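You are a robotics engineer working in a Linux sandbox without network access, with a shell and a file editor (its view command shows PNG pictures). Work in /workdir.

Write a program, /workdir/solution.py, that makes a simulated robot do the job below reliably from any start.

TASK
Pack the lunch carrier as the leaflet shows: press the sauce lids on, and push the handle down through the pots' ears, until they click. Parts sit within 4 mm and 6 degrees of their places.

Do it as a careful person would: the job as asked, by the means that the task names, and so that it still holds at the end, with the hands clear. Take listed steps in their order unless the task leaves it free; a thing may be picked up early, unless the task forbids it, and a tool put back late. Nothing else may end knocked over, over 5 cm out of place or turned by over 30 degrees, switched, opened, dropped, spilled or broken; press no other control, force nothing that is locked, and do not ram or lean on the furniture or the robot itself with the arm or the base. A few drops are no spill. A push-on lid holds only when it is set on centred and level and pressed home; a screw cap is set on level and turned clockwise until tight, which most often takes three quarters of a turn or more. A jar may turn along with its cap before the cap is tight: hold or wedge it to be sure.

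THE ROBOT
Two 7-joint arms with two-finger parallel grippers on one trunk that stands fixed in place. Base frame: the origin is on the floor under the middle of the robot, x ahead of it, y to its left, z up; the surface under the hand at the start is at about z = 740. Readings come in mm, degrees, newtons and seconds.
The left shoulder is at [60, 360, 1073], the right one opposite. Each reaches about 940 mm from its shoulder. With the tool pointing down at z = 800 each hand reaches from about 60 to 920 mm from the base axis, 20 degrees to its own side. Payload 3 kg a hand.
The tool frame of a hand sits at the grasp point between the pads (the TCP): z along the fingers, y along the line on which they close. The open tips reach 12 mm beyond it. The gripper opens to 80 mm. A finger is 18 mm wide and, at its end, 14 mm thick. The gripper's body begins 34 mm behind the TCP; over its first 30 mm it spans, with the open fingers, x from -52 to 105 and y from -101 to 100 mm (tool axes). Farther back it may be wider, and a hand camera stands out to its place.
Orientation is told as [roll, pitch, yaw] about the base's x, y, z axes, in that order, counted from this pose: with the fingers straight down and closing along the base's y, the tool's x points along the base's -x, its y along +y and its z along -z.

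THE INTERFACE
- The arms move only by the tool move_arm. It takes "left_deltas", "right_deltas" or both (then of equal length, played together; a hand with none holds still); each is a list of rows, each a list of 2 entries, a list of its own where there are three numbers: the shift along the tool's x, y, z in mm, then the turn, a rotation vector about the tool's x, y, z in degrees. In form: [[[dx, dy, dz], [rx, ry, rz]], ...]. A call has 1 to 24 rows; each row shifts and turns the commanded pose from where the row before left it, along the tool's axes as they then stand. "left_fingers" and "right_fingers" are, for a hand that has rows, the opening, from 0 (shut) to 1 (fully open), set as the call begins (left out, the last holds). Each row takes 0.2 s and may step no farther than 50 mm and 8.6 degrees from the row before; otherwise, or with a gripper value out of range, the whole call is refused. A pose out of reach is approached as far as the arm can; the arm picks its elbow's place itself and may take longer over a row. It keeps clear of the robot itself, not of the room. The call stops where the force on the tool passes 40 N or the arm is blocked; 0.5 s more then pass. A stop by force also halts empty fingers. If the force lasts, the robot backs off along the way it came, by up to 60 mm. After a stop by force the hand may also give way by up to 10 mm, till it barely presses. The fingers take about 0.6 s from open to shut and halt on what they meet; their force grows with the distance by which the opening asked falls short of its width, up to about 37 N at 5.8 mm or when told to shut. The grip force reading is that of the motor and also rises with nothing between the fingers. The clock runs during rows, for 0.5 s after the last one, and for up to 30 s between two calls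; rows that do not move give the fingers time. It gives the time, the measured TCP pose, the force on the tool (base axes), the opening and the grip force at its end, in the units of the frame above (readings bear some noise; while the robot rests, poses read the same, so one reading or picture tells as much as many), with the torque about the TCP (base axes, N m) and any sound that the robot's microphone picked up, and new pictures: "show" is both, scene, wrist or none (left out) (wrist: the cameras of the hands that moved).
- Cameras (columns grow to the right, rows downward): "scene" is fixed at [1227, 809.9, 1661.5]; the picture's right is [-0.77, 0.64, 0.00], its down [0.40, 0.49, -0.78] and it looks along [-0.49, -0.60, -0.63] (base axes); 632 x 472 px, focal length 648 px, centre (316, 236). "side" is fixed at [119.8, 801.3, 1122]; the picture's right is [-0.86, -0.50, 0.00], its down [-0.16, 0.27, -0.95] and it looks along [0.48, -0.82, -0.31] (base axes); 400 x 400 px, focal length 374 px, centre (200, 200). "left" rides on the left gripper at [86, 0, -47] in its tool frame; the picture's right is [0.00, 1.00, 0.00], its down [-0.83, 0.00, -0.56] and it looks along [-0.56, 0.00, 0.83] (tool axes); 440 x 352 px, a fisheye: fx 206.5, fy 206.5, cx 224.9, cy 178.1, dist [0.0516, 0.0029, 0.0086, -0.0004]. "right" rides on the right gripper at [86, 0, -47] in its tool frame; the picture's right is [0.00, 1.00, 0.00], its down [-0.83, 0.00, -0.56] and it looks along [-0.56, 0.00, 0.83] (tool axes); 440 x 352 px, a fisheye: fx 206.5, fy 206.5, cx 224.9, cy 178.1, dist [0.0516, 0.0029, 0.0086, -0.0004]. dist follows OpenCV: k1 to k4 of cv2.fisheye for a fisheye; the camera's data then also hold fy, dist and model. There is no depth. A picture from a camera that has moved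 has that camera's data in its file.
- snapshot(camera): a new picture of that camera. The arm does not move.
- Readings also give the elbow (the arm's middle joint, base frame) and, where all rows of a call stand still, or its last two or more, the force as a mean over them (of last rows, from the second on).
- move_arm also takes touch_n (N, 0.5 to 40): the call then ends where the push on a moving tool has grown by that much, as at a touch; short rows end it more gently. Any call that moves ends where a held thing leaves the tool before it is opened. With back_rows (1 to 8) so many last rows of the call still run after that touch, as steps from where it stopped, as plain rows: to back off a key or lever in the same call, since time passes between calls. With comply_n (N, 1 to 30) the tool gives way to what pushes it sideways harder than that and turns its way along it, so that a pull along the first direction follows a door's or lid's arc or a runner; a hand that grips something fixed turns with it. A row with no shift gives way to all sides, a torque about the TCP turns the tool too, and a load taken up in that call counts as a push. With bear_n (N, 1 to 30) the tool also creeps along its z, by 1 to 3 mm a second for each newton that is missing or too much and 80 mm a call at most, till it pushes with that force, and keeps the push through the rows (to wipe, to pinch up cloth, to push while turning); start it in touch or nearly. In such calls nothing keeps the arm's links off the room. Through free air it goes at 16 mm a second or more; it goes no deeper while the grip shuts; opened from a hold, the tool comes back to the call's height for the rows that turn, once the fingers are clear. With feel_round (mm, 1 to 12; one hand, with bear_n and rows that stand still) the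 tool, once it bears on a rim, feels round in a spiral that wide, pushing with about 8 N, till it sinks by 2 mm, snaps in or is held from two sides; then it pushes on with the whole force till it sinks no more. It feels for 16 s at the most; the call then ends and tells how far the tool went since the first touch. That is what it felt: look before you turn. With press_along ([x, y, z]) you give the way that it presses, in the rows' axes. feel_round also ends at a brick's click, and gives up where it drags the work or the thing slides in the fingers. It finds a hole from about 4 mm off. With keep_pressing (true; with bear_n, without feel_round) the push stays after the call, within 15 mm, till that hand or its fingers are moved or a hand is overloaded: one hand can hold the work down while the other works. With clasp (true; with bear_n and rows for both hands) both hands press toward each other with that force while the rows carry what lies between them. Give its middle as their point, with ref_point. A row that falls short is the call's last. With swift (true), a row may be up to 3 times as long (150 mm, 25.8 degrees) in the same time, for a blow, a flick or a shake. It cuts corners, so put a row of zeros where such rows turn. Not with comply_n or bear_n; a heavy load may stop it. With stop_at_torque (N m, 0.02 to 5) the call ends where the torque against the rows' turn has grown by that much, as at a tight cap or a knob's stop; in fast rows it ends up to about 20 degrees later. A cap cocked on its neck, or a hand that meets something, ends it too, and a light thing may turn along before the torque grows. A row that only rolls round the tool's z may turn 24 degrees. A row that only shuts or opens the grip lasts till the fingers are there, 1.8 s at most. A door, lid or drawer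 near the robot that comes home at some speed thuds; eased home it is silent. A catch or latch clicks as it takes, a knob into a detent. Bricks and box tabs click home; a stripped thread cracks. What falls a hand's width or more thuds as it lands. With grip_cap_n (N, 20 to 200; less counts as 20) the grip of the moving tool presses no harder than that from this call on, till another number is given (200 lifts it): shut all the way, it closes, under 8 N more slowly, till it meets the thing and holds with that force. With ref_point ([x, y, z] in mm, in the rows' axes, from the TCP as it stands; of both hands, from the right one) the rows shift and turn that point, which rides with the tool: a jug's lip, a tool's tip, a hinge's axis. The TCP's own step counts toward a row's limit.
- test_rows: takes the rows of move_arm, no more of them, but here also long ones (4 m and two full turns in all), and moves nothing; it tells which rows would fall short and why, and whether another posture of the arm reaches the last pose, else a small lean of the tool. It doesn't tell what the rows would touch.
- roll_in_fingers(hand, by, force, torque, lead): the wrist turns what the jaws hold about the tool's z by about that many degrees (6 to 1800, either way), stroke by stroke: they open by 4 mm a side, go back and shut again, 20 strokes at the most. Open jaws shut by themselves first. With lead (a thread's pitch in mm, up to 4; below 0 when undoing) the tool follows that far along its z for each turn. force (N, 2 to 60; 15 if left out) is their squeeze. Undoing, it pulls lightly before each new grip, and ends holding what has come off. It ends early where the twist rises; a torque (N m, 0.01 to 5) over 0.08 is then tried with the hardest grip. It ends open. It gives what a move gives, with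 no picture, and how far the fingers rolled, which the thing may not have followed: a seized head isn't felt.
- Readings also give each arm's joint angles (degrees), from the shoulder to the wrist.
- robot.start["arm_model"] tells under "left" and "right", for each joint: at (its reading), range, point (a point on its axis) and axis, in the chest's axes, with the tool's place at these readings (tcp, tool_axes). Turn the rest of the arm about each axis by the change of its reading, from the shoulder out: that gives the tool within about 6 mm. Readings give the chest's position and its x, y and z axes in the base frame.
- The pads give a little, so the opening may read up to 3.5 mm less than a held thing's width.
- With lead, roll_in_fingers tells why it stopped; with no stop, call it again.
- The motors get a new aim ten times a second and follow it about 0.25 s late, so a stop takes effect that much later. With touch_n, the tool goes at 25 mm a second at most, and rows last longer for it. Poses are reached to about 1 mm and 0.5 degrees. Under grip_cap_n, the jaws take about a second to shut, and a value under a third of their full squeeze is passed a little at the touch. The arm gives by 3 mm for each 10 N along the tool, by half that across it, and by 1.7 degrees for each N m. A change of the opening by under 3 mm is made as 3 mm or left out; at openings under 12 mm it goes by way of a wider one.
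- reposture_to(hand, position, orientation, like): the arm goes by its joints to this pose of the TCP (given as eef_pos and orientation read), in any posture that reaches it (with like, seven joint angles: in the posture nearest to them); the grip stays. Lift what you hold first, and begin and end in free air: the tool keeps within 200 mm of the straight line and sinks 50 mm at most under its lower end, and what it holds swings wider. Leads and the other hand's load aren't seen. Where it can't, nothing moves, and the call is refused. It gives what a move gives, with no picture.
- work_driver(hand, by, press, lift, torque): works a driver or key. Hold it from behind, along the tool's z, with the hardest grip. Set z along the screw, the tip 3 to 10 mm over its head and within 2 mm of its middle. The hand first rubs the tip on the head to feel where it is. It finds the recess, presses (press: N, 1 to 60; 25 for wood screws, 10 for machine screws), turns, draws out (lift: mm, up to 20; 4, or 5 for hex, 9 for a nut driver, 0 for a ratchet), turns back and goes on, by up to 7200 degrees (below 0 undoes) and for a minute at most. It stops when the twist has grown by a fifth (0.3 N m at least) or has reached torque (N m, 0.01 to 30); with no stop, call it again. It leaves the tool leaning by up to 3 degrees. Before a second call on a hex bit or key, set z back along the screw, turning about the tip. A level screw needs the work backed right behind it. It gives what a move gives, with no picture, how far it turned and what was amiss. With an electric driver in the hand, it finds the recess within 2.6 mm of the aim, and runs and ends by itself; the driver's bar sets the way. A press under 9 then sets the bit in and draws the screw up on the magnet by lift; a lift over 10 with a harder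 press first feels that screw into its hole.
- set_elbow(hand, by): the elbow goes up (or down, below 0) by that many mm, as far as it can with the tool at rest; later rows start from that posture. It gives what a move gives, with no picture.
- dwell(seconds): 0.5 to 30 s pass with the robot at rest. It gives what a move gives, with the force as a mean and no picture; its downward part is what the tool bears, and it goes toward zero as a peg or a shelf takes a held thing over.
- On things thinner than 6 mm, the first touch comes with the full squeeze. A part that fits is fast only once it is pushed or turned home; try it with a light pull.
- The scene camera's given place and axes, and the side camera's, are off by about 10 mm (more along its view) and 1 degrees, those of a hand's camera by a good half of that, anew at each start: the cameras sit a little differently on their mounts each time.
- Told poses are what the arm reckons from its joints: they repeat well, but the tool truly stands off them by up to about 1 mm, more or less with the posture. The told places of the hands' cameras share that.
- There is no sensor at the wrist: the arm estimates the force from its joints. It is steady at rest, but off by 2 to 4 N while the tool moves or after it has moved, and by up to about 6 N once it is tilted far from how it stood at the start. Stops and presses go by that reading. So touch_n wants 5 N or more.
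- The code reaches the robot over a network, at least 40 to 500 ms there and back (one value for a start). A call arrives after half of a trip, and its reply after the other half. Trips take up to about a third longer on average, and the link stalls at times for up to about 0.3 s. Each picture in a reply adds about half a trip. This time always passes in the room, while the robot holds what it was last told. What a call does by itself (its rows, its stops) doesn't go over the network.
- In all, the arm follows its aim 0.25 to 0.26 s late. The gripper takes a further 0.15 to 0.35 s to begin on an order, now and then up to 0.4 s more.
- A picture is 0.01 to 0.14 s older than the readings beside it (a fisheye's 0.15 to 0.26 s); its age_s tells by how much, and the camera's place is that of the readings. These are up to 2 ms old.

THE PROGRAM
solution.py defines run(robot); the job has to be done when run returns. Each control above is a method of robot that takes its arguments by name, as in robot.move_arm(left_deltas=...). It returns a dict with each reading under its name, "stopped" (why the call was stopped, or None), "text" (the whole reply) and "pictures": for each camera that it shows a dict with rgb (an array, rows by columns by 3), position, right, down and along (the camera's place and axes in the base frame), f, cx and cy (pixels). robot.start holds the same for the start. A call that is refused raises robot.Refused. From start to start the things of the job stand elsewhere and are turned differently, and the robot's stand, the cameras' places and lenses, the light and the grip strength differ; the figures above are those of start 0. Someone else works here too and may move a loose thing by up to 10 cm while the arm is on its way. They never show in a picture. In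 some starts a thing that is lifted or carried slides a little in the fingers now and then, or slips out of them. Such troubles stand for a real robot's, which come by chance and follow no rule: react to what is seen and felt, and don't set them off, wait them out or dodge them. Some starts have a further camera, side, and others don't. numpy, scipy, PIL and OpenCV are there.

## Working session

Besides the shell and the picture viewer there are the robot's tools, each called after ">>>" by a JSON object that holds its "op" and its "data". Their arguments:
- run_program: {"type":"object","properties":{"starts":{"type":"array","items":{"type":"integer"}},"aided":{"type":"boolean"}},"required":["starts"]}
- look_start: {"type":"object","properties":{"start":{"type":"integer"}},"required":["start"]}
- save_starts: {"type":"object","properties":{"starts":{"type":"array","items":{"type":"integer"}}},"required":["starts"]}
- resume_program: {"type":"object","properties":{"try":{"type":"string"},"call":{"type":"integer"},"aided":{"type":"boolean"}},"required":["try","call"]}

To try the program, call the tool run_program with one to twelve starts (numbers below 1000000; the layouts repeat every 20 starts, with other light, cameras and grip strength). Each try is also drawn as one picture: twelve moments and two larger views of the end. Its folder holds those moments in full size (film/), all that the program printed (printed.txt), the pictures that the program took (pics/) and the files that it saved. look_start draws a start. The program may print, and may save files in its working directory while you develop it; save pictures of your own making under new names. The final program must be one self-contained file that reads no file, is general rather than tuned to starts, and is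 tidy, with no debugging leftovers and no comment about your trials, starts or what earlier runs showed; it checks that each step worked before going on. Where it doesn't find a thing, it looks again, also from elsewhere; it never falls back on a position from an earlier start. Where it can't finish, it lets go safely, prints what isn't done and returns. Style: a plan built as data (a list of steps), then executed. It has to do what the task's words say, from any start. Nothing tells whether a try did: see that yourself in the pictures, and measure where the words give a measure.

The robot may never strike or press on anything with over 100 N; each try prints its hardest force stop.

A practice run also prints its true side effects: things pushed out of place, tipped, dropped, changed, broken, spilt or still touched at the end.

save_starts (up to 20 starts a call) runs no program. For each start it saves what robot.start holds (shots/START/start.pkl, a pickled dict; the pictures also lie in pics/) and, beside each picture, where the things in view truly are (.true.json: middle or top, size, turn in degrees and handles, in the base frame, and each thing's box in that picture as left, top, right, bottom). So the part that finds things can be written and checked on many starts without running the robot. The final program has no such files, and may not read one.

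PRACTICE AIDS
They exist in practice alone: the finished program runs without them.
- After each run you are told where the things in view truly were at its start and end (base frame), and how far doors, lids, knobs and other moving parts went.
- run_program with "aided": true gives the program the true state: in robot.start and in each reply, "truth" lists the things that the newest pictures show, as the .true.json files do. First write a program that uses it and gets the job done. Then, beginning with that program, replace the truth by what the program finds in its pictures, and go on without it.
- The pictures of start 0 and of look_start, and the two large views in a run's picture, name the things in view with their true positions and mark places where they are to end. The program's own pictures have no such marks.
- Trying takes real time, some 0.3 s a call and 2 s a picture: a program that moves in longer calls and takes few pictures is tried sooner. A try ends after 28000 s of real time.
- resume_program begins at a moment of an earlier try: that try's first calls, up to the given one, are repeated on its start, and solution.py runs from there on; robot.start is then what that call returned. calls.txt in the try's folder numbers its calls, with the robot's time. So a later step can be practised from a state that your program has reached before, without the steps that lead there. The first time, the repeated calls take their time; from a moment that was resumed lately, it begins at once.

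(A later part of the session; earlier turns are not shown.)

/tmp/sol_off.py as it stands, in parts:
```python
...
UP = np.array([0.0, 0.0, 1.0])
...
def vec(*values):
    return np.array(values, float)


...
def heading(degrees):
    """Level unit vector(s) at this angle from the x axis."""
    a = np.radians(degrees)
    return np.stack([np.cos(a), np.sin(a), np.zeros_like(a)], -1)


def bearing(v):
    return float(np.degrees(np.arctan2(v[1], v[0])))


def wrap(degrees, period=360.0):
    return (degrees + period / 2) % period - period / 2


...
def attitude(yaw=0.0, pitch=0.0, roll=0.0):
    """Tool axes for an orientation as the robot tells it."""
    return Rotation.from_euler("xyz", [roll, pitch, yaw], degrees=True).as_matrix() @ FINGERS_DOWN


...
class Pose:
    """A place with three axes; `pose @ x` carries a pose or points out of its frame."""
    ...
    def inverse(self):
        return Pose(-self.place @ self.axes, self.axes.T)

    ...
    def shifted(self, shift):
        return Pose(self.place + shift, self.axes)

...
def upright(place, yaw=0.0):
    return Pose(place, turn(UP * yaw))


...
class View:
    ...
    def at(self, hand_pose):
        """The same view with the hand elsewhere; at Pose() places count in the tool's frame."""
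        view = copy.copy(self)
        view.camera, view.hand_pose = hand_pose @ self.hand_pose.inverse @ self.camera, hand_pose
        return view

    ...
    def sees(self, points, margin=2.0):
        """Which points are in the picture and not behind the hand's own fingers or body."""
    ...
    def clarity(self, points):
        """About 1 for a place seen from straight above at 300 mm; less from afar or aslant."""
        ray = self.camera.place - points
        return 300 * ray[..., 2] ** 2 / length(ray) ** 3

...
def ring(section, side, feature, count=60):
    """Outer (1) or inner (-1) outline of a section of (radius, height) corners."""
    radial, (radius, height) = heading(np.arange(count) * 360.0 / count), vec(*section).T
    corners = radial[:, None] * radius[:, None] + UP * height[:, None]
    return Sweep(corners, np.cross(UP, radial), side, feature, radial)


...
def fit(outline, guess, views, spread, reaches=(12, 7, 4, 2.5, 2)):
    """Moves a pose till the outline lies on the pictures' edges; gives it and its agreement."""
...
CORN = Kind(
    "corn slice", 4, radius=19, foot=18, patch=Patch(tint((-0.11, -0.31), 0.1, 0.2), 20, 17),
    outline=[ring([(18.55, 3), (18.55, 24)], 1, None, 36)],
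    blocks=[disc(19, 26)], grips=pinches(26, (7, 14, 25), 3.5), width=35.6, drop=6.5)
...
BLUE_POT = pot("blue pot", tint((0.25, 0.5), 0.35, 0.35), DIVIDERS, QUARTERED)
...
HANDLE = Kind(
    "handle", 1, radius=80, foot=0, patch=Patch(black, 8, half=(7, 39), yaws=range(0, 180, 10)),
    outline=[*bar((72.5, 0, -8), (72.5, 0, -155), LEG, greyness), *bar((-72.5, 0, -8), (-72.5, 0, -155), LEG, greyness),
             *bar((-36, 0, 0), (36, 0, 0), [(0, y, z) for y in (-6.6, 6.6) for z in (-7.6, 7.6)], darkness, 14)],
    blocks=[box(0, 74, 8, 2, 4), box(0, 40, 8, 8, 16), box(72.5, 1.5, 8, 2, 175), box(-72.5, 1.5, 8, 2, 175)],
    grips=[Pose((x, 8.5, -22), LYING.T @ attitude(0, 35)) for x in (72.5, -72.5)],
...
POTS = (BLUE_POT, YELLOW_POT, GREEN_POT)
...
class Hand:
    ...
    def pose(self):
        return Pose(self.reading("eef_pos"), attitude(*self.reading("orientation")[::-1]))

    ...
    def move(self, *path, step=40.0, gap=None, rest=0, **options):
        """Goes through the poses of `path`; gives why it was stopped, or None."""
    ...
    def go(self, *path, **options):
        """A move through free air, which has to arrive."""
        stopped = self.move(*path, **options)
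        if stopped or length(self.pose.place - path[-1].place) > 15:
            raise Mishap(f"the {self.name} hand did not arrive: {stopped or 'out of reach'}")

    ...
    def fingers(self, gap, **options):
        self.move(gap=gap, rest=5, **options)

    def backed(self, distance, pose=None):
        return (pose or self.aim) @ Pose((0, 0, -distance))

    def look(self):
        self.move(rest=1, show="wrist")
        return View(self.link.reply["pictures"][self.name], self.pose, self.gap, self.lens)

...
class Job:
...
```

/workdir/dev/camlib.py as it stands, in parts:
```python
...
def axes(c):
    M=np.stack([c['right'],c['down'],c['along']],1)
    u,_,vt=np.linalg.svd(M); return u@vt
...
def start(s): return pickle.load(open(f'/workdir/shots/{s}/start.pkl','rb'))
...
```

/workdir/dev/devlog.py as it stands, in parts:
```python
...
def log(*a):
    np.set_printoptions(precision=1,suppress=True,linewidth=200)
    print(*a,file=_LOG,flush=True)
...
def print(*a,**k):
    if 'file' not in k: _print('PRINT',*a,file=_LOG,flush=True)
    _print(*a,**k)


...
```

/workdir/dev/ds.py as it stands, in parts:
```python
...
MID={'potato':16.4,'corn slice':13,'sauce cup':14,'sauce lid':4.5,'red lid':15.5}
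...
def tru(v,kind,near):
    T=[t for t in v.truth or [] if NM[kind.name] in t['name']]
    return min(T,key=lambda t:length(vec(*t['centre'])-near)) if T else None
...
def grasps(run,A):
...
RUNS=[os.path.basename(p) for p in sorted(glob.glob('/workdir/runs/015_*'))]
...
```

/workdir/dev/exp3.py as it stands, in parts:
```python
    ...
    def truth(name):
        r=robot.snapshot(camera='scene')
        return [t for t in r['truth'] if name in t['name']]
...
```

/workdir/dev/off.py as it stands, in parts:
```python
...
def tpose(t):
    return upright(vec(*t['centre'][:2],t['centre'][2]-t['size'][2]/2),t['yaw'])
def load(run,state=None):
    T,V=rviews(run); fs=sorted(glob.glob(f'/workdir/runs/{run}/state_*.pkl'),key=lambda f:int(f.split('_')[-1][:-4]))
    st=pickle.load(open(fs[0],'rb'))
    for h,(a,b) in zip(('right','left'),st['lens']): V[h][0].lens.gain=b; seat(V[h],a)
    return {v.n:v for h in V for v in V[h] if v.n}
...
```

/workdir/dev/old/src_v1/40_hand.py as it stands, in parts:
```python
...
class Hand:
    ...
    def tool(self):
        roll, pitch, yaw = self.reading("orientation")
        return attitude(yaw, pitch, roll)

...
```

```bash
cd /workdir/dev; cat > t11.py <<'EOF'
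from ds import *
from collections import defaultdict
Y2=lambda rgb:0.5*np.log(np.maximum(rgb[...,1]-rgb[...,2],0)+15)
tp=ring([(18.55,24.5)],1,Y2,36)
S=defaultdict(list)
for run in RUNS:
    A=load(run)
    for g in grasps(run,A):
        k=g['kind']
        if g['tilt']>1 or not g['later'] or k is HANDLE or (k.radius<30 and g['pose'].place[2]>750): continue
        f=g['first']; held=f.hand_pose.inverse@g['pose']
        held=held.shifted((0,(64.3*np.sign(held.place[1]) if k.wall else 0)-held.place[1],0))
        for v,l,touched in g['later']:
            t=tru(v,k,v.hand_pose@held.place)
            if t: S[k].append((run,v,held,v.hand_pose.inverse@vec(*t['centre']),touched,t))
for k,D in S.items():
    ol=k.outline+[tp]*(k is CORN); mid=MID.get(k.name,25)*UP
    for sp in ((0,0,6,0,0,0),(.7,.7,6,0,0,0),(.7,.7,6,1,1,0)):
        E=[]
        for run,v,held,c,touched,t in D:
            p,a=fit(ol,held,[v.at(Pose())],sp); E.append([*(held@mid-c),*(p@mid-c),a,touched,(held.inverse@p).place[2]])
        E=np.array(E); u=E[:,7]==0
        print(k.name[:8],sp,u.sum(),'prior',E[u,:3].mean(0).round(1),E[u,:3].std(0).round(1),'fit',E[:,3:6].mean(0).round(1),E[:,3:6].std(0).round(1),'maxz',abs(E[:,5]).max().round(1),'dz',E[u,8].min().round(1),E[u,8].max().round(1),'a',E[:,6].mean().round(2),E[:,6].min().round(2))
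EOF
python3 t11.py; cd ..; for k in 'sauce cup' 'sauce lid' 'red lid' 'green pot' 'yellow pot'; do echo $k $(grep -h -A8 "TAG set $k" runs/015_*/log.txt | grep -o 'LOWER short [-0-9.]*' | cut -c13-); done; grep -h 'TAG set\|LOWER' runs/015_*/log.txt | awk '/TAG/{k=$3 $4} /LOWER/{a[k]=a[k]" "$3} END{for(k in a) if(k!~/potato|corn/) print k,a[k]}'
```

```text
potato (0, 0, 6, 0, 0, 0) 59 prior [0.2 0.2 0.1] [0.7 0.6 0.4] fit [0.2 0.1 0.3] [0.8 0.6 1.3] maxz 7.0 dz -1.2 2.0 a 0.65 0.23
potato (0.7, 0.7, 6, 0, 0, 0) 59 prior [0.2 0.2 0.1] [0.7 0.6 0.4] fit [0.3 0.3 0.2] [0.7 0.6 1.3] maxz 7.0 dz -1.0 2.3 a 0.76 0.24
potato (0.7, 0.7, 6, 1, 1, 0) 59 prior [0.2 0.2 0.1] [0.7 0.6 0.4] fit [0.3 0.4 0.2] [0.7 0.6 1.3] maxz 6.9 dz -1.0 2.3 a 0.76 0.23
yellow p (0, 0, 6, 0, 0, 0) 22 prior [ 0.4 -0.   0.1] [0.8 0.5 0.5] fit [ 0.5  0.  -1.1] [0.9 0.5 0.7] maxz 2.4 dz -1.3 2.6 a 0.44 0.35
yellow p (0.7, 0.7, 6, 0, 0, 0) 22 prior [ 0.4 -0.   0.1] [0.8 0.5 0.5] fit [ 0.3  0.  -1.2] [0.9 0.7 0.5] maxz 2.4 dz -0.1 2.7 a 0.5 0.38
yellow p (0.7, 0.7, 6, 1, 1, 0) 22 prior [ 0.4 -0.   0.1] [0.8 0.5 0.5] fit [ 0.4  0.1 -1.4] [0.8 0.6 0.7] maxz 2.6 dz 0.1 2.8 a 0.54 0.46
corn sli (0, 0, 6, 0, 0, 0) 40 prior [ 0.  -0.1  0. ] [0.8 0.5 0.5] fit [ 0.4 -0.2  0.2] [0.9 0.5 2. ] maxz 8.8 dz -2.0 2.0 a 0.45 0.2
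corn sli (0.7, 0.7, 6, 0, 0, 0) 40 prior [ 0.  -0.1  0. ] [0.8 0.5 0.5] fit [ 0.4 -0.1  0.2] [0.9 0.6 2.1] maxz 8.9 dz -2.0 1.8 a 0.48 0.2
corn sli (0.7, 0.7, 6, 1, 1, 0) 40 prior [ 0.  -0.1  0. ] [0.8 0.5 0.5] fit [ 0.5 -0.   0.3] [1.  0.6 1.9] maxz 8.8 dz -1.9 1.7 a 0.5 0.2
green po (0, 0, 6, 0, 0, 0) 8 prior [ 0.8 -0.  -0.1] [0.2 0.4 0.4] fit [ 0.8 -0.  -0.9] [0.2 0.4 0.5] maxz 1.5 dz 0.2 1.7 a 0.46 0.41
green po (0.7, 0.7, 6, 0, 0, 0) 8 prior [ 0.8 -0.  -0.1] [0.2 0.4 0.4] fit [ 0.4  0.1 -0.8] [0.6 0.4 0.5] maxz 1.5 dz 0.1 1.7 a 0.53 0.45
green po (0.7, 0.7, 6, 1, 1, 0) 8 prior [ 0.8 -0.  -0.1] [0.2 0.4 0.4] fit [ 0.4  0.1 -0.9] [0.5 0.3 0.7] maxz 1.9 dz 0.1 2.1 a 0.54 0.46
sauce cu (0, 0, 6, 0, 0, 0) 4 prior [0.5 0.3 0.2] [0.4 0.2 0.2] fit [0.5 0.3 0.3] [0.4 0.2 0.4] maxz 0.9 dz -0.9 0.4 a 0.51 0.38
sauce cu (0.7, 0.7, 6, 0, 0, 0) 4 prior [0.5 0.3 0.2] [0.4 0.2 0.2] fit [ 0.1 -0.   0.4] [0.3 0.5 0.3] maxz 0.7 dz -0.7 0.2 a 0.67 0.51
sauce cu (0.7, 0.7, 6, 1, 1, 0) 4 prior [0.5 0.3 0.2] [0.4 0.2 0.2] fit [ 0.1 -0.   0.4] [0.2 0.5 0.4] maxz 1.1 dz -1.1 0.3 a 0.67 0.52
red lid (0, 0, 6, 0, 0, 0) 3 prior [ 0.5 -0.   1.3] [0.4 0.1 0.2] fit [ 0.5 -0.   1.8] [0.4 0.1 0.3] maxz 2.1 dz -0.9 0.2 a 0.4 0.31
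red lid (0.7, 0.7, 6, 0, 0, 0) 3 prior [ 0.5 -0.   1.3] [0.4 0.1 0.2] fit [ 0.6 -0.1  1.8] [0.5 0.6 0.3] maxz 2.2 dz -0.8 -0.2 a 0.61 0.55
red lid (0.7, 0.7, 6, 1, 1, 0) 3 prior [ 0.5 -0.   1.3] [0.4 0.1 0.2] fit [ 0.6 -0.1  1.8] [0.5 0.6 0.3] maxz 2.2 dz -0.8 -0.2 a 0.61 0.56
sauce li (0, 0, 6, 0, 0, 0) 3 prior [ 1.4  0.  -0.5] [0.4 0.2 1. ] fit [1.4 0.  0.4] [0.4 0.2 0.3] maxz 0.8 dz -2.3 0.0 a 0.45 0.43
sauce li (0.7, 0.7, 6, 0, 0, 0) 3 prior [ 1.4  0.  -0.5] [0.4 0.2 1. ] fit [1.  0.4 0.8] [0.5 0.4 0.2] maxz 1.0 dz -2.7 -0.6 a 0.61 0.57
sauce li (0.7, 0.7, 6, 1, 1, 0) 3 prior [ 1.4  0.  -0.5] [0.4 0.2 1. ] fit [1.  0.4 0.8] [0.5 0.4 0.2] maxz 1.0 dz -2.7 -0.6 a 0.63 0.59
sauce cup 0.1 0.1 -0.7 0.0 -0.3 -0.8
sauce lid -0.3 1.6 0.2 0.6 1.3 2.9
red lid -1.4 -1.0 -1.6
green pot -1.3 -0.2 -0.5 1.5 -0.5 -0.6 -1.3 -0.8
yellow pot -0.4 2.0 -0.8 -0.8 0.5 -0.9 -2.0 -1.6 -0.7 4.1 1.1 -0.5 2.7 -0.8 -0.2 0.6 -0.0 -1.0 -1.2
yellowpot  -0.4 2.0 -0.8 -0.8 0.5 -0.9 -2.0 -1.6 -0.7 4.1 4.4 4.5 1.8 1.1 -0.1 -0.5 -0.5 2.7 -0.8 -0.2 0.6 -0.0 -1.0 -1.2
saucelid  -0.3 1.6 0.2 0.6 1.3 2.9 -1.6
redlid  -1.4 -1.0 -1.6
greenpot  -1.3 -0.2 -0.5 1.5 -0.5 -0.6 -1.3 -0.8
handle  -1.2 115.8 115.1 115.4 -1.7 114.6 115.2 114.8 -2.2 115.0 115.2 115.0 -1.8 -1.6 110.2
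saucecup  0.1 0.1 -0.7 0.0 -0.3 -0.8
```

```bash
cd /workdir/dev; cat > t12.py <<'EOF'
from ds import *
for run in RUNS:
    A=load(run); out=[]
    for h in ('right','left'):
        E=[]
        for n,v in A.items():
            if v.hand!=h or not v.truth or v.tag=='begin' and False: continue
            for k in POTS:
                t=tru(v,k,v.hand_pose.place)
                if not t or t['tilt']>0 or t['centre'][2]>775: continue
                if k is BLUE_POT and any('carrier' in u['name'] and u['centre'][2]>790 for u in v.truth): continue
                hp=upright(vec(*t['centre'])-25*UP,t['yaw'])
                if v.clarity(hp.place+48*UP)<0.6 or v.sees(hp@k.outline[0].corners.mean(1)).mean()<.8 or v.hand_pose.place[2]<830: continue
                p,a=fit(k.outline,hp,[v],(8,8,0,0,0,0))
                if a>.6: d=p.place-hp.place; E.append([*(d[:2]),*(d@v.hand_pose.axes)[:2]])
        E=np.array(E); out.append(f'{h[0]} n{len(E)} world {E[:,:2].mean(0).round(1)} tool {E[:,2:].mean(0).round(1)} sd {E[:,:2].std(0).round(1)}')
    print(run[-3:],*out)
print(A[max(A)].lens.seat)
EOF
python3 t12.py; grep -h 'seats' ../runs/015_start109/log.txt | sed 's/.*seats//'; grep 'FOLLOW' ../runs/015_start109/log.txt | sed -n '10,24p' | sed 's/  */ /g'| cut -c1-150
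```

```text
101 r n20 world [-1.1 -0.4] tool [0.3 0.6] sd [0.2 0.5] l n15 world [-0.8  0.5] tool [0.6 0.4] sd [0.3 0.2]
102 r n47 world [-0.8  0.8] tool [-0.7  0.6] sd [0.6 0.3] l n28 world [-0.6  1. ] tool [0.5 0.9] sd [0.3 0.3]
103 r n30 world [-0.1  0.5] tool [-0.3  0.3] sd [0.2 0.3] l n14 world [0.3 0.8] tool [-0.1  0.5] sd [0.3 0.2]
105 r n62 world [1.2 0.7] tool [-1.2  0.2] sd [0.3 0.3] l n55 world [1.6 0.3] tool [-1.4  0.3] sd [0.3 0.3]
106 r n38 world [ 0.9 -0.3] tool [-0.6 -0.2] sd [0.3 0.3] l n33 world [-0.3 -1.6] tool [ 0.2 -1.4] sd [0.3 0.3]
107 r n25 world [-0.4 -0.7] tool [ 0.3 -0.4] sd [0.3 0.3] l n66 world [-0.6 -0.3] tool [ 0.5 -0.3] sd [0.3 0.2]
108 r n30 world [0.8 0.2] tool [-0.6 -0.1] sd [0.4 0.4] l n13 world [2.3 0.4] tool [-1.5  0.2] sd [0.3 0.2]
109 r n29 world [ 1. -0.] tool [-0.6 -0.4] sd [0.5 0.4] l n46 world [ 2.4 -0.9] tool [-2.  -0.5] sd [0.3 0.4]
110 r n35 world [-0.8 -0.2] tool [ 0.4 -0. ] sd [0.2 0.3] l n22 world [0.1 1.4] tool [0.  1.2] sd [0.3 0.5]
111 r n38 world [ 1.1 -0.2] tool [-0.8 -0.2] sd [0.3 0.2] l n24 world [ 1.2 -1.5] tool [-1.  -1.1] sd [0.4 0.4]
114 r n19 world [0.4 0.4] tool [-0.4  0.1] sd [0.3 0.3] l n29 world [0.6 0.8] tool [-0.4  0.7] sd [0.2 0.3]
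119 r n41 world [ 1.3 -0.2] tool [-1.  -0.3] sd [0.3 0.2] l n27 world [ 0.4 -1.9] tool [-0.3 -1.7] sd [0.4 1.1]
[ 2.68  1.24 -3.55  0.12 -0.1   0.11]
 [array([ 3.5,  1.9,  4.8, -0.1, -0. , -0.4]), array([-0.1, -3.3, -7.8,  0.1,  0.3, -0.6])]
FOLLOW True blue pot[607.2 -57.6 748.1]y10.5t0.2 moved [ 0.1 -0.1] 0.0 agree 0.75 | true-est [-1.1 -0.3 -0.1] tilt 0 yaw -0.5
FOLLOW True blue pot[607.2 -57.5 748.1]y10.5t0.2 moved [0.1 0.1] 0.0 agree 0.73 | true-est [-1.1 -0.5 -0.1] tilt 0 yaw -0.5
FOLLOW True blue pot[608.1 -58.6 748.1]y10.2t0.2 moved [ 0.8 -1.1] -0.2 agree 0.65 | true-est [-2. 0.6 -0.1] tilt 0 yaw -0.2
FOLLOW True blue pot[607.2 -57.7 748.1]y10.2t0.2 moved [-0.8 0.9] 0.0 agree 0.69 | true-est [-1.1 -0.3 -0.1] tilt 0 yaw -0.2
FOLLOW True blue pot[607.1 -57.9 748.1]y10.5t0.2 moved [-0.2 -0.2] 0.2 agree 0.63 | true-est [-1. -0.1 -0.1] tilt 0 yaw -0.5
FOLLOW True blue pot[608.2 -59.7 748.1]y10.5t0.2 moved [ 1.1 -1.9] -0.0 agree 0.70 | true-est [-2.1 1.8 -0.1] tilt 0 yaw -0.5
FOLLOW True blue pot[608.2 -59.8 748.1]y10.5t0.2 moved [-0. -0.1] 0.0 agree 0.68 | true-est [-2.1 1.8 -0.1] tilt 0 yaw -0.5
FOLLOW True blue pot[608. -59.8 748.1]y10.5t0.2 moved [-0.1 -0. ] 0.0 agree 0.71 | true-est [-1.9 1.9 -0.1] tilt 0 yaw -0.5
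FOLLOW True blue pot[607.9 -58.7 748.1]y10.2t0.2 moved [-0.1 1.2] -0.2 agree 0.65 | true-est [-1.9 0.7 -0.1] tilt 0 yaw -0.2
FOLLOW True blue pot[608.3 -60. 748.1]y10.2t0.2 moved [ 0.3 -1.4] 0.0 agree 0.68 | true-est [-2.2 2.1 -0.1] tilt 0 yaw -0.2
FOLLOW True blue pot[611.2 -61.4 748.1]y10.2t0.2 moved [ 2.9 -1.4] -0.0 agree 0.68 | true-est [-2.2 1.4 -0.1] tilt 0 yaw -0.2
FOLLOW True blue pot[611.6 -61.1 748.1]y9.5t0.2 moved [ 3.3 -1. ] -0.8 agree 0.65 | true-est [-2.5 1.1 -0.1] tilt 0 yaw 0.5
FOLLOW True blue pot[615.1 -64.5 748.1]y9.5t0.2 moved [ 3.5 -3.4] 0.0 agree 0.69 | true-est [-2. 1.5 -0.1] tilt 0 yaw 0.5
FOLLOW True blue pot[615.2 -64.1 748.1]y9.5t0.2 moved [ 3.6 -3. ] 0.0 agree 0.67 | true-est [-2.1 1.1 -0.1] tilt 0 yaw 0.5
FOLLOW True yellow pot[614.6 -65.3 793.1]y8.5t0.0 moved [-1.8 0.8] 0.0 agree 0.84 | true-est [-0.6 0.3 -0.1] tilt 0 yaw 0.5
```

```bash
cd /workdir/dev; cat > t13.py <<'EOF'
from ds import *
for run in RUNS:
    A=load(run); ns=sorted(A)
    for g in grasps(run,A):
        k=g['kind']
        if not k.wall: continue
        f=g['first']; i=ns.index(f.n); b=A[ns[i-1]]; t0=tru(b,k,g['pose'].place); t1=tru(f,k,g['pose'].place); t2=tru(g['later'][0][0],k,g['pose'].place) if g['later'] else None
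        fy=bearing(f.hand_pose.axes[:,1]); at=wrap(bearing(f.hand_pose.place-g['pose'].place)-g['pose'].yaw)
        if t2: v=g['later'][0][0]; ly=wrap(t2['yaw']-bearing(v.hand_pose.axes[:,1])-(t1['yaw']-fy),180)
        q=lambda t:(f.hand_pose.inverse@vec(*t['centre']))[:2].round(1)
        print(run[-3:],f.hand[0],k.name[0],'z',int(g['pose'].place[2]),f'at {at:4.0f} side {np.sign(q(t0)[1]):+.0f} est err {wrap(g["pose"].yaw-t0["yaw"],180):4.1f} closing {t1["yaw"]-t0["yaw"]:3.0f} lift {ly:4.1f}',q(t0),q(t1),'gap',f.gap)
EOF
python3 t13.py
```

```text
101 r y z 747 at  135 side -1 est err -0.1 closing   0 lift  0.8 [  0.1 -65.5] [  0.1 -64.1] gap 3.4
101 r g z 747 at   90 side -1 est err -1.1 closing   1 lift -0.6 [ -0.5 -65.4] [ -1.4 -64.4] gap 3.4
101 r g z 837 at   90 side -1 est err -1.3 closing   1 lift  0.0 [ -0.1 -64.8] [ -1.1 -64.8] gap 3.4
103 r y z 748 at  135 side -1 est err -0.2 closing   1 lift  0.4 [  0.5 -64.1] [ -0.9 -64.1] gap 3.3
103 r y z 793 at   91 side -1 est err -0.5 closing   1 lift  0.7 [  0.2 -63.9] [ -0.8 -63.9] gap 3.3
103 r y z 792 at   90 side -1 est err -0.2 closing   2 lift  0.3 [  1.1 -63.7] [ -0.9 -63.6] gap 3.3
103 r g z 747 at   90 side -1 est err -0.1 closing   1 lift  0.3 [  0.8 -64.4] [ -0.5 -63.8] gap 3.3
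103 r g z 837 at   90 side -1 est err -1.0 closing   1 lift -0.1 [  0.7 -63.7] [ -0.3 -63.7] gap 3.3
103 r g z 837 at   90 side -1 est err -1.2 closing   1 lift -0.1 [  1.  -63.5] [ -0.  -63.6] gap 3.3
106 r y z 747 at  135 side -1 est err -0.1 closing   0 lift  0.3 [ -0.6 -64.6] [ -0.6 -63.2] gap 3.4
108 r y z 747 at   45 side -1 est err  0.3 closing   2 lift -0.0 [  1.4 -64.3] [ -1.4 -64.3] gap 3.4
108 r y z 792 at   90 side -1 est err -0.8 closing   2 lift -0.1 [  0.5 -63.7] [ -1.5 -64.7] gap 3.4
108 r y z 792 at   90 side -1 est err -0.5 closing   1 lift  0.3 [ -0.4 -63.5] [ -1.3 -64.6] gap 3.4
108 r y z 792 at   90 side -1 est err -1.2 closing   0 lift  0.5 [  0.3 -64.2] [ -0.8 -65.1] gap 3.4
108 r g z 747 at   90 side -1 est err -0.5 closing   1 lift  0.8 [  0.6 -63.6] [ -1.4 -64.6] gap 3.4
108 r g z 837 at   90 side -1 est err -0.7 closing   1 lift  0.5 [ -0.3 -64.6] [ -1.3 -64.6] gap 3.4
108 r g z 837 at   90 side -1 est err -0.2 closing   1 lift  0.7 [  0.2 -64.2] [ -0.7 -65.2] gap 3.4
109 l y z 748 at  135 side +1 est err -0.1 closing  -3 lift  0.3 [ 2.5 62.5] [-1.  63.2] gap 3.1
109 l y z 747 at  135 side +1 est err  0.0 closing   1 lift -0.2 [-0.9 62. ] [ 0.1 64. ] gap 3.4
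109 l y z 792 at  135 side +1 est err  0.5 closing   0 lift  0.4 [-0.3 62.1] [-0.6 63.5] gap 3.4
109 l y z 792 at  135 side +1 est err  0.0 closing  -1 lift  0.4 [ 0.2 61.6] [-0.8 63.6] gap 3.4
110 r y z 747 at  135 side -1 est err -0.1 closing   0 lift -0.4 [  0.6 -64.5] [  0.6 -64.5] gap 3.4
111 r y z 748 at  136 side -1 est err -0.1 closing  -1 lift  0.5 [ -1.2 -64. ] [  0.2 -64. ] gap 3.2
111 r y z 792 at   90 side -1 est err -0.7 closing   1 lift -0.2 [  0.9 -63.2] [ -0.2 -64.2] gap 3.2
111 r y z 792 at   91 side -1 est err -0.5 closing   1 lift -0.1 [ -0.2 -62.9] [ -0.2 -63.9] gap 3.2
114 l y z 747 at  135 side +1 est err  0.3 closing   0 lift  0.1 [-0.6 63.2] [-0.6 64.6] gap 3.4
119 r y z 747 at   44 side -1 est err -0.1 closing   2 lift  0.2 [  1.5 -63.2] [ -0.6 -63.9] gap 3.4
119 r y z 792 at   90 side -1 est err -0.2 closing   0 lift  0.6 [ -0.1 -62.8] [ -0.  -63.8] gap 3.4
119 r y z 792 at   90 side -1 est err -0.7 closing   0 lift  0.6 [ -0.1 -63. ] [ -0.1 -64. ] gap 3.4
```

```bash
cd /workdir/dev; cat > t14.py <<'EOF'
from ds import *
E=[]
for run in RUNS:
    A=load(run); ns=sorted(A); R=[]
    for g in grasps(run,A):
        k=g['kind']
        if not k.wall: continue
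        f=g['first']; i=ns.index(f.n); a,b=A[ns[i-2]],A[ns[i-1]]; t0=tru(b,k,g['pose'].place); t1=tru(f,k,g['pose'].place)
        T=tpose(t0); q=lambda c:(f.hand_pose.inverse@c)[:2]
        s=np.sign(q(T.place)[1]); want=q(T.place)-q(vec(*t1['centre']))+[0,64.1*s]
        want[0]=-s*np.radians(t1['yaw']-t0['yaw'])*64*.5+want[0]*.5
        r=[]
        for vs,sp in (([a],(8,8,0,0,0,0)),([b],(8,8,0,0,0,0)),([a,b],(8,8,0,0,0,0)),([a,b],(8,8,.5,.3,.3,0)),([a,b],k.play)):
            p,ag=fit(k.outline,T,vs,sp); r+=[*((q(p.place+48*p.axis)-want)*[1,-s]),ag]
        E.append(r)
        if run.endswith('109'): print(np.round(r,1))
E=np.array(E); print(E.mean(0).reshape(-1,3),'\n',E.std(0).reshape(-1,3))
EOF
python3 t14.py
```

```text
[-3.5 -0.8  0.8 -3.5 -0.6  0.6 -3.5 -0.7  0.7 -3.5 -0.7  0.7 -3.5 -0.6  0.7]
[ 1.5 -1.6  0.7  0.8 -1.6  0.6  1.1 -1.7  0.7  1.1 -1.7  0.7  1.2 -1.5  0.7]
[ 0.3 -1.9  0.8  1.  -2.   0.5  0.4 -1.9  0.7  0.3 -1.9  0.7  0.2 -1.9  0.7]
[-0.4 -2.1  0.8 -1.3 -2.2  0.6 -0.3 -2.1  0.7 -0.5 -2.1  0.7 -0.8 -2.   0.7]
[[-0.74 -0.56  0.74]
 [-1.05 -0.35  0.64]
 [-0.97 -0.49  0.68]
 [-1.   -0.53  0.69]
 [-1.04 -0.53  0.7 ]] 
 [[1.   0.93 0.04]
 [0.93 0.95 0.07]
 [0.94 0.91 0.03]
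 [0.96 0.94 0.03]
 [0.92 0.92 0.03]]
```

```bash
cd /workdir/dev; cat mk.sh; cat > x_facet.py <<'EOF'


def run(robot):
    job=Job(robot); hand=job.hands[0]
    def true():
        hand.look(); t=[t for t in job.link.reply['truth'] if 'green' in t['name']][0]
        return upright(vec(*t['centre'])-25*UP,t['yaw'])
    t=[t for t in robot.start['truth'] if 'green' in t['name']][0]
    P=upright(vec(*t['centre'])-25*UP,t['yaw']); first=True
    flip=0 if (P@vec(0,64,0))[0]<P.place[0] else 180
    for at in np.arange(78,112,1.5):
        a=at+flip; tool=P@Pose(64.3*heading(a)+42*UP,attitude(a-90))
        if first: hand.go(tool.shifted(80*UP),gap=22); first=False
        hand.go(tool,step=12)
        hand.fingers(0,grip_cap_n=200); hand.move(rest=3); g=hand.gap; Q=true()
        print(at,g,'turn',Q.yaw-P.yaw,'after',round(wrap(bearing(hand.pose.axes[:,1])-Q.yaw,180)%180,1),(hand.pose.inverse@Q.place)[:2].round(1))
        hand.fingers(22); P=Q
    hand.go(hand.backed(80))
EOF
./mk.sh x_facet.py; python3 - <<'EOF'
import sys; sys.path.insert(0,'/workdir/dev'); import camlib
for s in range(20): print(s,[(t['centre'][:2],t['yaw']) for t in camlib.truth(s) if 'green' in t['name']],end=' ')
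EOF
```

```text
#!/bin/bash
# mk.sh [extra files]: build solution.py
cd /workdir/dev; cat src/*.py "$@" > /workdir/solution.py; python3 -m py_compile /workdir/solution.py
0 [([522.0, 125.0], -90.0)] 1 [([469.0, 10.0], 89.0)] 2 [([521.0, 124.0], -90.0)] 3 [([470.0, -44.0], -69.0)] 4 [([486.0, -11.0], 92.0)] 5 [([522.0, 25.0], -90.0)] 6 [([522.0, 25.0], -90.0)] 7 [([474.0, 105.0], -100.0)] 8 [([523.0, -95.0], -90.0)] 9 [([522.0, 125.0], -90.0)] 10 [([522.0, -25.0], -90.0)] 11 [([522.0, -25.0], -90.0)] 12 [([522.0, 125.0], -90.0)] 13 [([522.0, 25.0], -90.0)] 14 [([522.0, 125.0], -90.0)] 15 [([522.0, 125.0], -90.0)] 16 [([481.0, 96.0], -84.0)] 17 [([490.0, -24.0], -92.0)] 18 [([522.0, 125.0], -90.0)] 19 [([522.0, -75.0], -90.0)] 
```

>>> {"op": "run_program", "data": {"starts": [8,28], "aided": true}}

```text
start 8: the program ran to its end; ended at 187 s after 117 calls; force stops 0; side effects: none; picture: runs/016_start8/film.png
truly, at the start (base frame, mm): blue carrier pot middle [642.0, -269.0, 773.0], turned -90.0 degrees; yellow carrier pot middle [684.0, -94.0, 773.0], turned -90.0 degrees; green carrier pot middle [523.0, -95.0, 773.0], turned -90.0 degrees; red carrier lid middle [733.0, 157.0, 763.0], turned -47.0 degrees; boiled potato middle [785.0, -578.0, 756.0], turned 69.0 degrees; corn cob slice middle [563.0, -394.0, 761.0], turned -90.0 degrees; boiled potato middle [698.0, -479.0, 764.0], turned 116.0 degrees; corn cob slice middle [727.0, -392.0, 761.0], turned 64.0 degrees; boiled potato middle [531.0, -239.0, 764.0], turned 81.0 degrees; corn cob slice middle [491.0, -395.0, 761.0], turned -90.0 degrees; boiled potato middle [631.0, -466.0, 764.0], turned 39.0 degrees; corn cob slice middle [473.0, -504.0, 761.0], turned 179.0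 degrees; chilli sauce cup middle [559.0, 116.0, 762.0], turned -90.0 degrees; chilli sauce cup middle [560.0, 41.0, 762.0], turned -90.0 degrees; sauce cup lid middle [477.0, 179.0, 749.0], turned 42.0 degrees; sauce cup lid middle [484.0, 86.0, 752.0], turned 132.0 degrees
truly, at the end (base frame, mm): blue carrier pot middle [642.0, -269.0, 773.0], turned -90.0 degrees; yellow carrier pot middle [684.0, -94.0, 773.0], turned -90.0 degrees; green carrier pot middle [533.0, -86.0, 773.0], turned -82.0 degrees; red carrier lid middle [733.0, 157.0, 763.0], turned -47.0 degrees; boiled potato middle [785.0, -578.0, 756.0], turned 69.0 degrees; corn cob slice middle [563.0, -394.0, 761.0], turned -90.0 degrees; boiled potato middle [698.0, -479.0, 764.0], turned 116.0 degrees; corn cob slice middle [727.0, -392.0, 761.0], turned 64.0 degrees; boiled potato middle [531.0, -239.0, 764.0], turned 81.0 degrees; corn cob slice middle [491.0, -395.0, 761.0], turned -90.0 degrees; boiled potato middle [631.0, -466.0, 764.0], turned 39.0 degrees; corn cob slice middle [473.0, -504.0, 761.0], turned 179.0 degrees; chilli sauce cup middle [559.0, 116.0, 762.0], turned -90.0 degrees; chilli sauce cup middle [560.0, 41.0, 762.0], turned -90.0 degrees; sauce cup lid middle [477.0, 179.0, 749.0], turned 42.0 degrees; sauce cup lid middle [484.0, 86.0, 752.0], turned 132.0 degrees
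78.0 1.6 turn -1.0000000000000142 after 79.0 [  0.9 -64.8]
79.5 1.6 turn 1.0000000000000142 after 78.4 [  0.2 -64.2]
81.0 1.6 turn 1.9999999999999858 after 78.9 [ -3. -65.]
82.5 1.6 turn 4.0 after 78.6 [ -3.8 -64.8]
84.0 2.2 turn 3.0 after 81.2 [ -3.1 -64.4]
85.5 2.8 turn 2.0 after 83.3 [ -1.7 -65.2]
87.0 3.2 turn 0.0 after 86.8 [ -1.1 -64.3]
88.5 3.2 turn 2.0 after 86.5 [ -0.9 -64.4]
90.0 3.2 turn -1.0 after 90.9 [  0.6 -65. ]
91.5 3.2 turn -2.0 after 93.6 [  1.4 -64.9]
93.0 3.2 turn -1.0 after 94.1 [  1.4 -64.7]
94.5 2.8 turn -2.0 after 96.7 [  3.1 -64.6]
96.0 2.0 turn -5.0 after 100.7 [  4.8 -64.4]
97.5 1.6 turn -4.0 after 101.4 [  3.7 -64.6]
99.0 1.6 turn -2.0 after 101.2 [  2.7 -65.1]
100.5 1.6 turn -1.0 after 101.7 [  1.  -64.1]
102.0 1.6 turn 1.0 after 101.1 [  0.1 -65. ]
103.5 1.6 turn 2.0 after 101.4 [ -3.2 -64.4]
105.0 1.6 turn 2.999999999999986 after 101.7 [ -3.2 -64.6]
106.5 2.0 turn 4.000000000000014 after 102.7 [ -3.2 -64.6]
108.0 2.8 turn 1.0 after 107.1 [ -1.7 -64.8]
109.5 3.2 turn 1.0 after 108.3 [ -1.3 -64.7]
111.0 3.2 turn 1.0 after 110.0 [ -1.1 -64.8]

start 28: the program ran to its end; ended at 185 s after 117 calls; force stops 0; side effects: none; picture: runs/016_start28/film.png
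truly, at the start (base frame, mm): blue carrier pot middle [642.0, -269.0, 773.0], turned -90.0 degrees; yellow carrier pot middle [684.0, -94.0, 773.0], turned -90.0 degrees; green carrier pot middle [523.0, -95.0, 773.0], turned -90.0 degrees; red carrier lid middle [733.0, 157.0, 763.0], turned -47.0 degrees; boiled potato middle [785.0, -578.0, 756.0], turned 69.0 degrees; corn cob slice middle [563.0, -394.0, 761.0], turned -90.0 degrees; boiled potato middle [698.0, -479.0, 764.0], turned 116.0 degrees; corn cob slice middle [727.0, -392.0, 761.0], turned 64.0 degrees; boiled potato middle [531.0, -239.0, 764.0], turned 81.0 degrees; corn cob slice middle [491.0, -395.0, 761.0], turned -90.0 degrees; boiled potato middle [631.0, -466.0, 764.0], turned 39.0 degrees; corn cob slice middle [473.0, -504.0, 761.0], turned 179.0 degrees; chilli sauce cup middle [559.0, 116.0, 762.0], turned -90.0 degrees; chilli sauce cup middle [560.0, 41.0, 762.0], turned -90.0 degrees; sauce cup lid middle [477.0, 179.0, 749.0], turned 42.0 degrees; sauce cup lid middle [484.0, 86.0, 752.0], turned 132.0 degrees
truly, at the end (base frame, mm): blue carrier pot middle [642.0, -269.0, 773.0], turned -90.0 degrees; yellow carrier pot middle [684.0, -94.0, 773.0], turned -90.0 degrees; green carrier pot middle [501.0, -78.0, 773.0], turned -69.0 degrees; red carrier lid middle [733.0, 157.0, 763.0], turned -47.0 degrees; boiled potato middle [785.0, -578.0, 756.0], turned 69.0 degrees; corn cob slice middle [563.0, -394.0, 761.0], turned -90.0 degrees; boiled potato middle [698.0, -479.0, 764.0], turned 116.0 degrees; corn cob slice middle [727.0, -392.0, 761.0], turned 64.0 degrees; boiled potato middle [531.0, -239.0, 764.0], turned 81.0 degrees; corn cob slice middle [491.0, -395.0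, 761.0], turned -90.0 degrees; boiled potato middle [631.0, -466.0, 764.0], turned 39.0 degrees; corn cob slice middle [473.0, -504.0, 761.0], turned 179.0 degrees; chilli sauce cup middle [559.0, 116.0, 762.0], turned -90.0 degrees; chilli sauce cup middle [560.0, 41.0, 762.0], turned -90.0 degrees; sauce cup lid middle [477.0, 179.0, 749.0], turned 42.0 degrees; sauce cup lid middle [484.0, 86.0, 752.0], turned 132.0 degrees
78.0 1.5 turn -1.0000000000000142 after 78.9 [  0.6 -63.3]
79.5 1.5 turn 1.0000000000000142 after 78.4 [ -1.  -63.3]
81.0 1.5 turn 1.9999999999999858 after 79.1 [ -2.5 -62.9]
82.5 1.5 turn 4.0 after 78.7 [ -3.7 -63. ]
84.0 2.2 turn 3.0 after 81.1 [ -3.6 -63.6]
85.5 2.5 turn 3.0 after 82.5 [ -2.9 -63.4]
87.0 2.9 turn 3.0 after 83.9 [ -1.8 -63.2]
88.5 3.4 turn 0.0 after 88.3 [ -0.6 -63.5]
90.0 3.4 turn 0.0 after 89.9 [ -0.1 -64.1]
91.5 3.4 turn -1.0 after 92.8 [  0.1 -63.9]
93.0 3.2 turn 0.0 after 92.9 [  0.5 -63.3]
94.5 2.9 turn -1.0 after 95.4 [  1.3 -64.6]
96.0 2.5 turn -2.0 after 98.0 [  2.4 -63.1]
97.5 1.8 turn -3.0 after 100.5 [  3.6 -63. ]
99.0 1.5 turn -2.0 after 101.1 [  2.6 -63.6]
100.5 1.5 turn -1.0 after 101.7 [  0.1 -63.6]
102.0 1.5 turn 1.0 after 100.9 [  0.  -63.1]
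103.5 1.5 turn 2.0 after 101.4 [ -3.4 -63.4]
105.0 1.5 turn 4.0 after 101.2 [ -3.8 -63.3]
106.5 2.2 turn 3.0 after 103.6 [ -3.7 -63.3]
108.0 2.5 turn 3.0 after 104.7 [ -3.1 -63.9]
109.5 3.1 turn 0.9999999999999858 after 108.4 [ -2.  -64.3]
111.0 3.2 turn 2.000000000000014 after 109.1 [ -1.1 -63.6]
```

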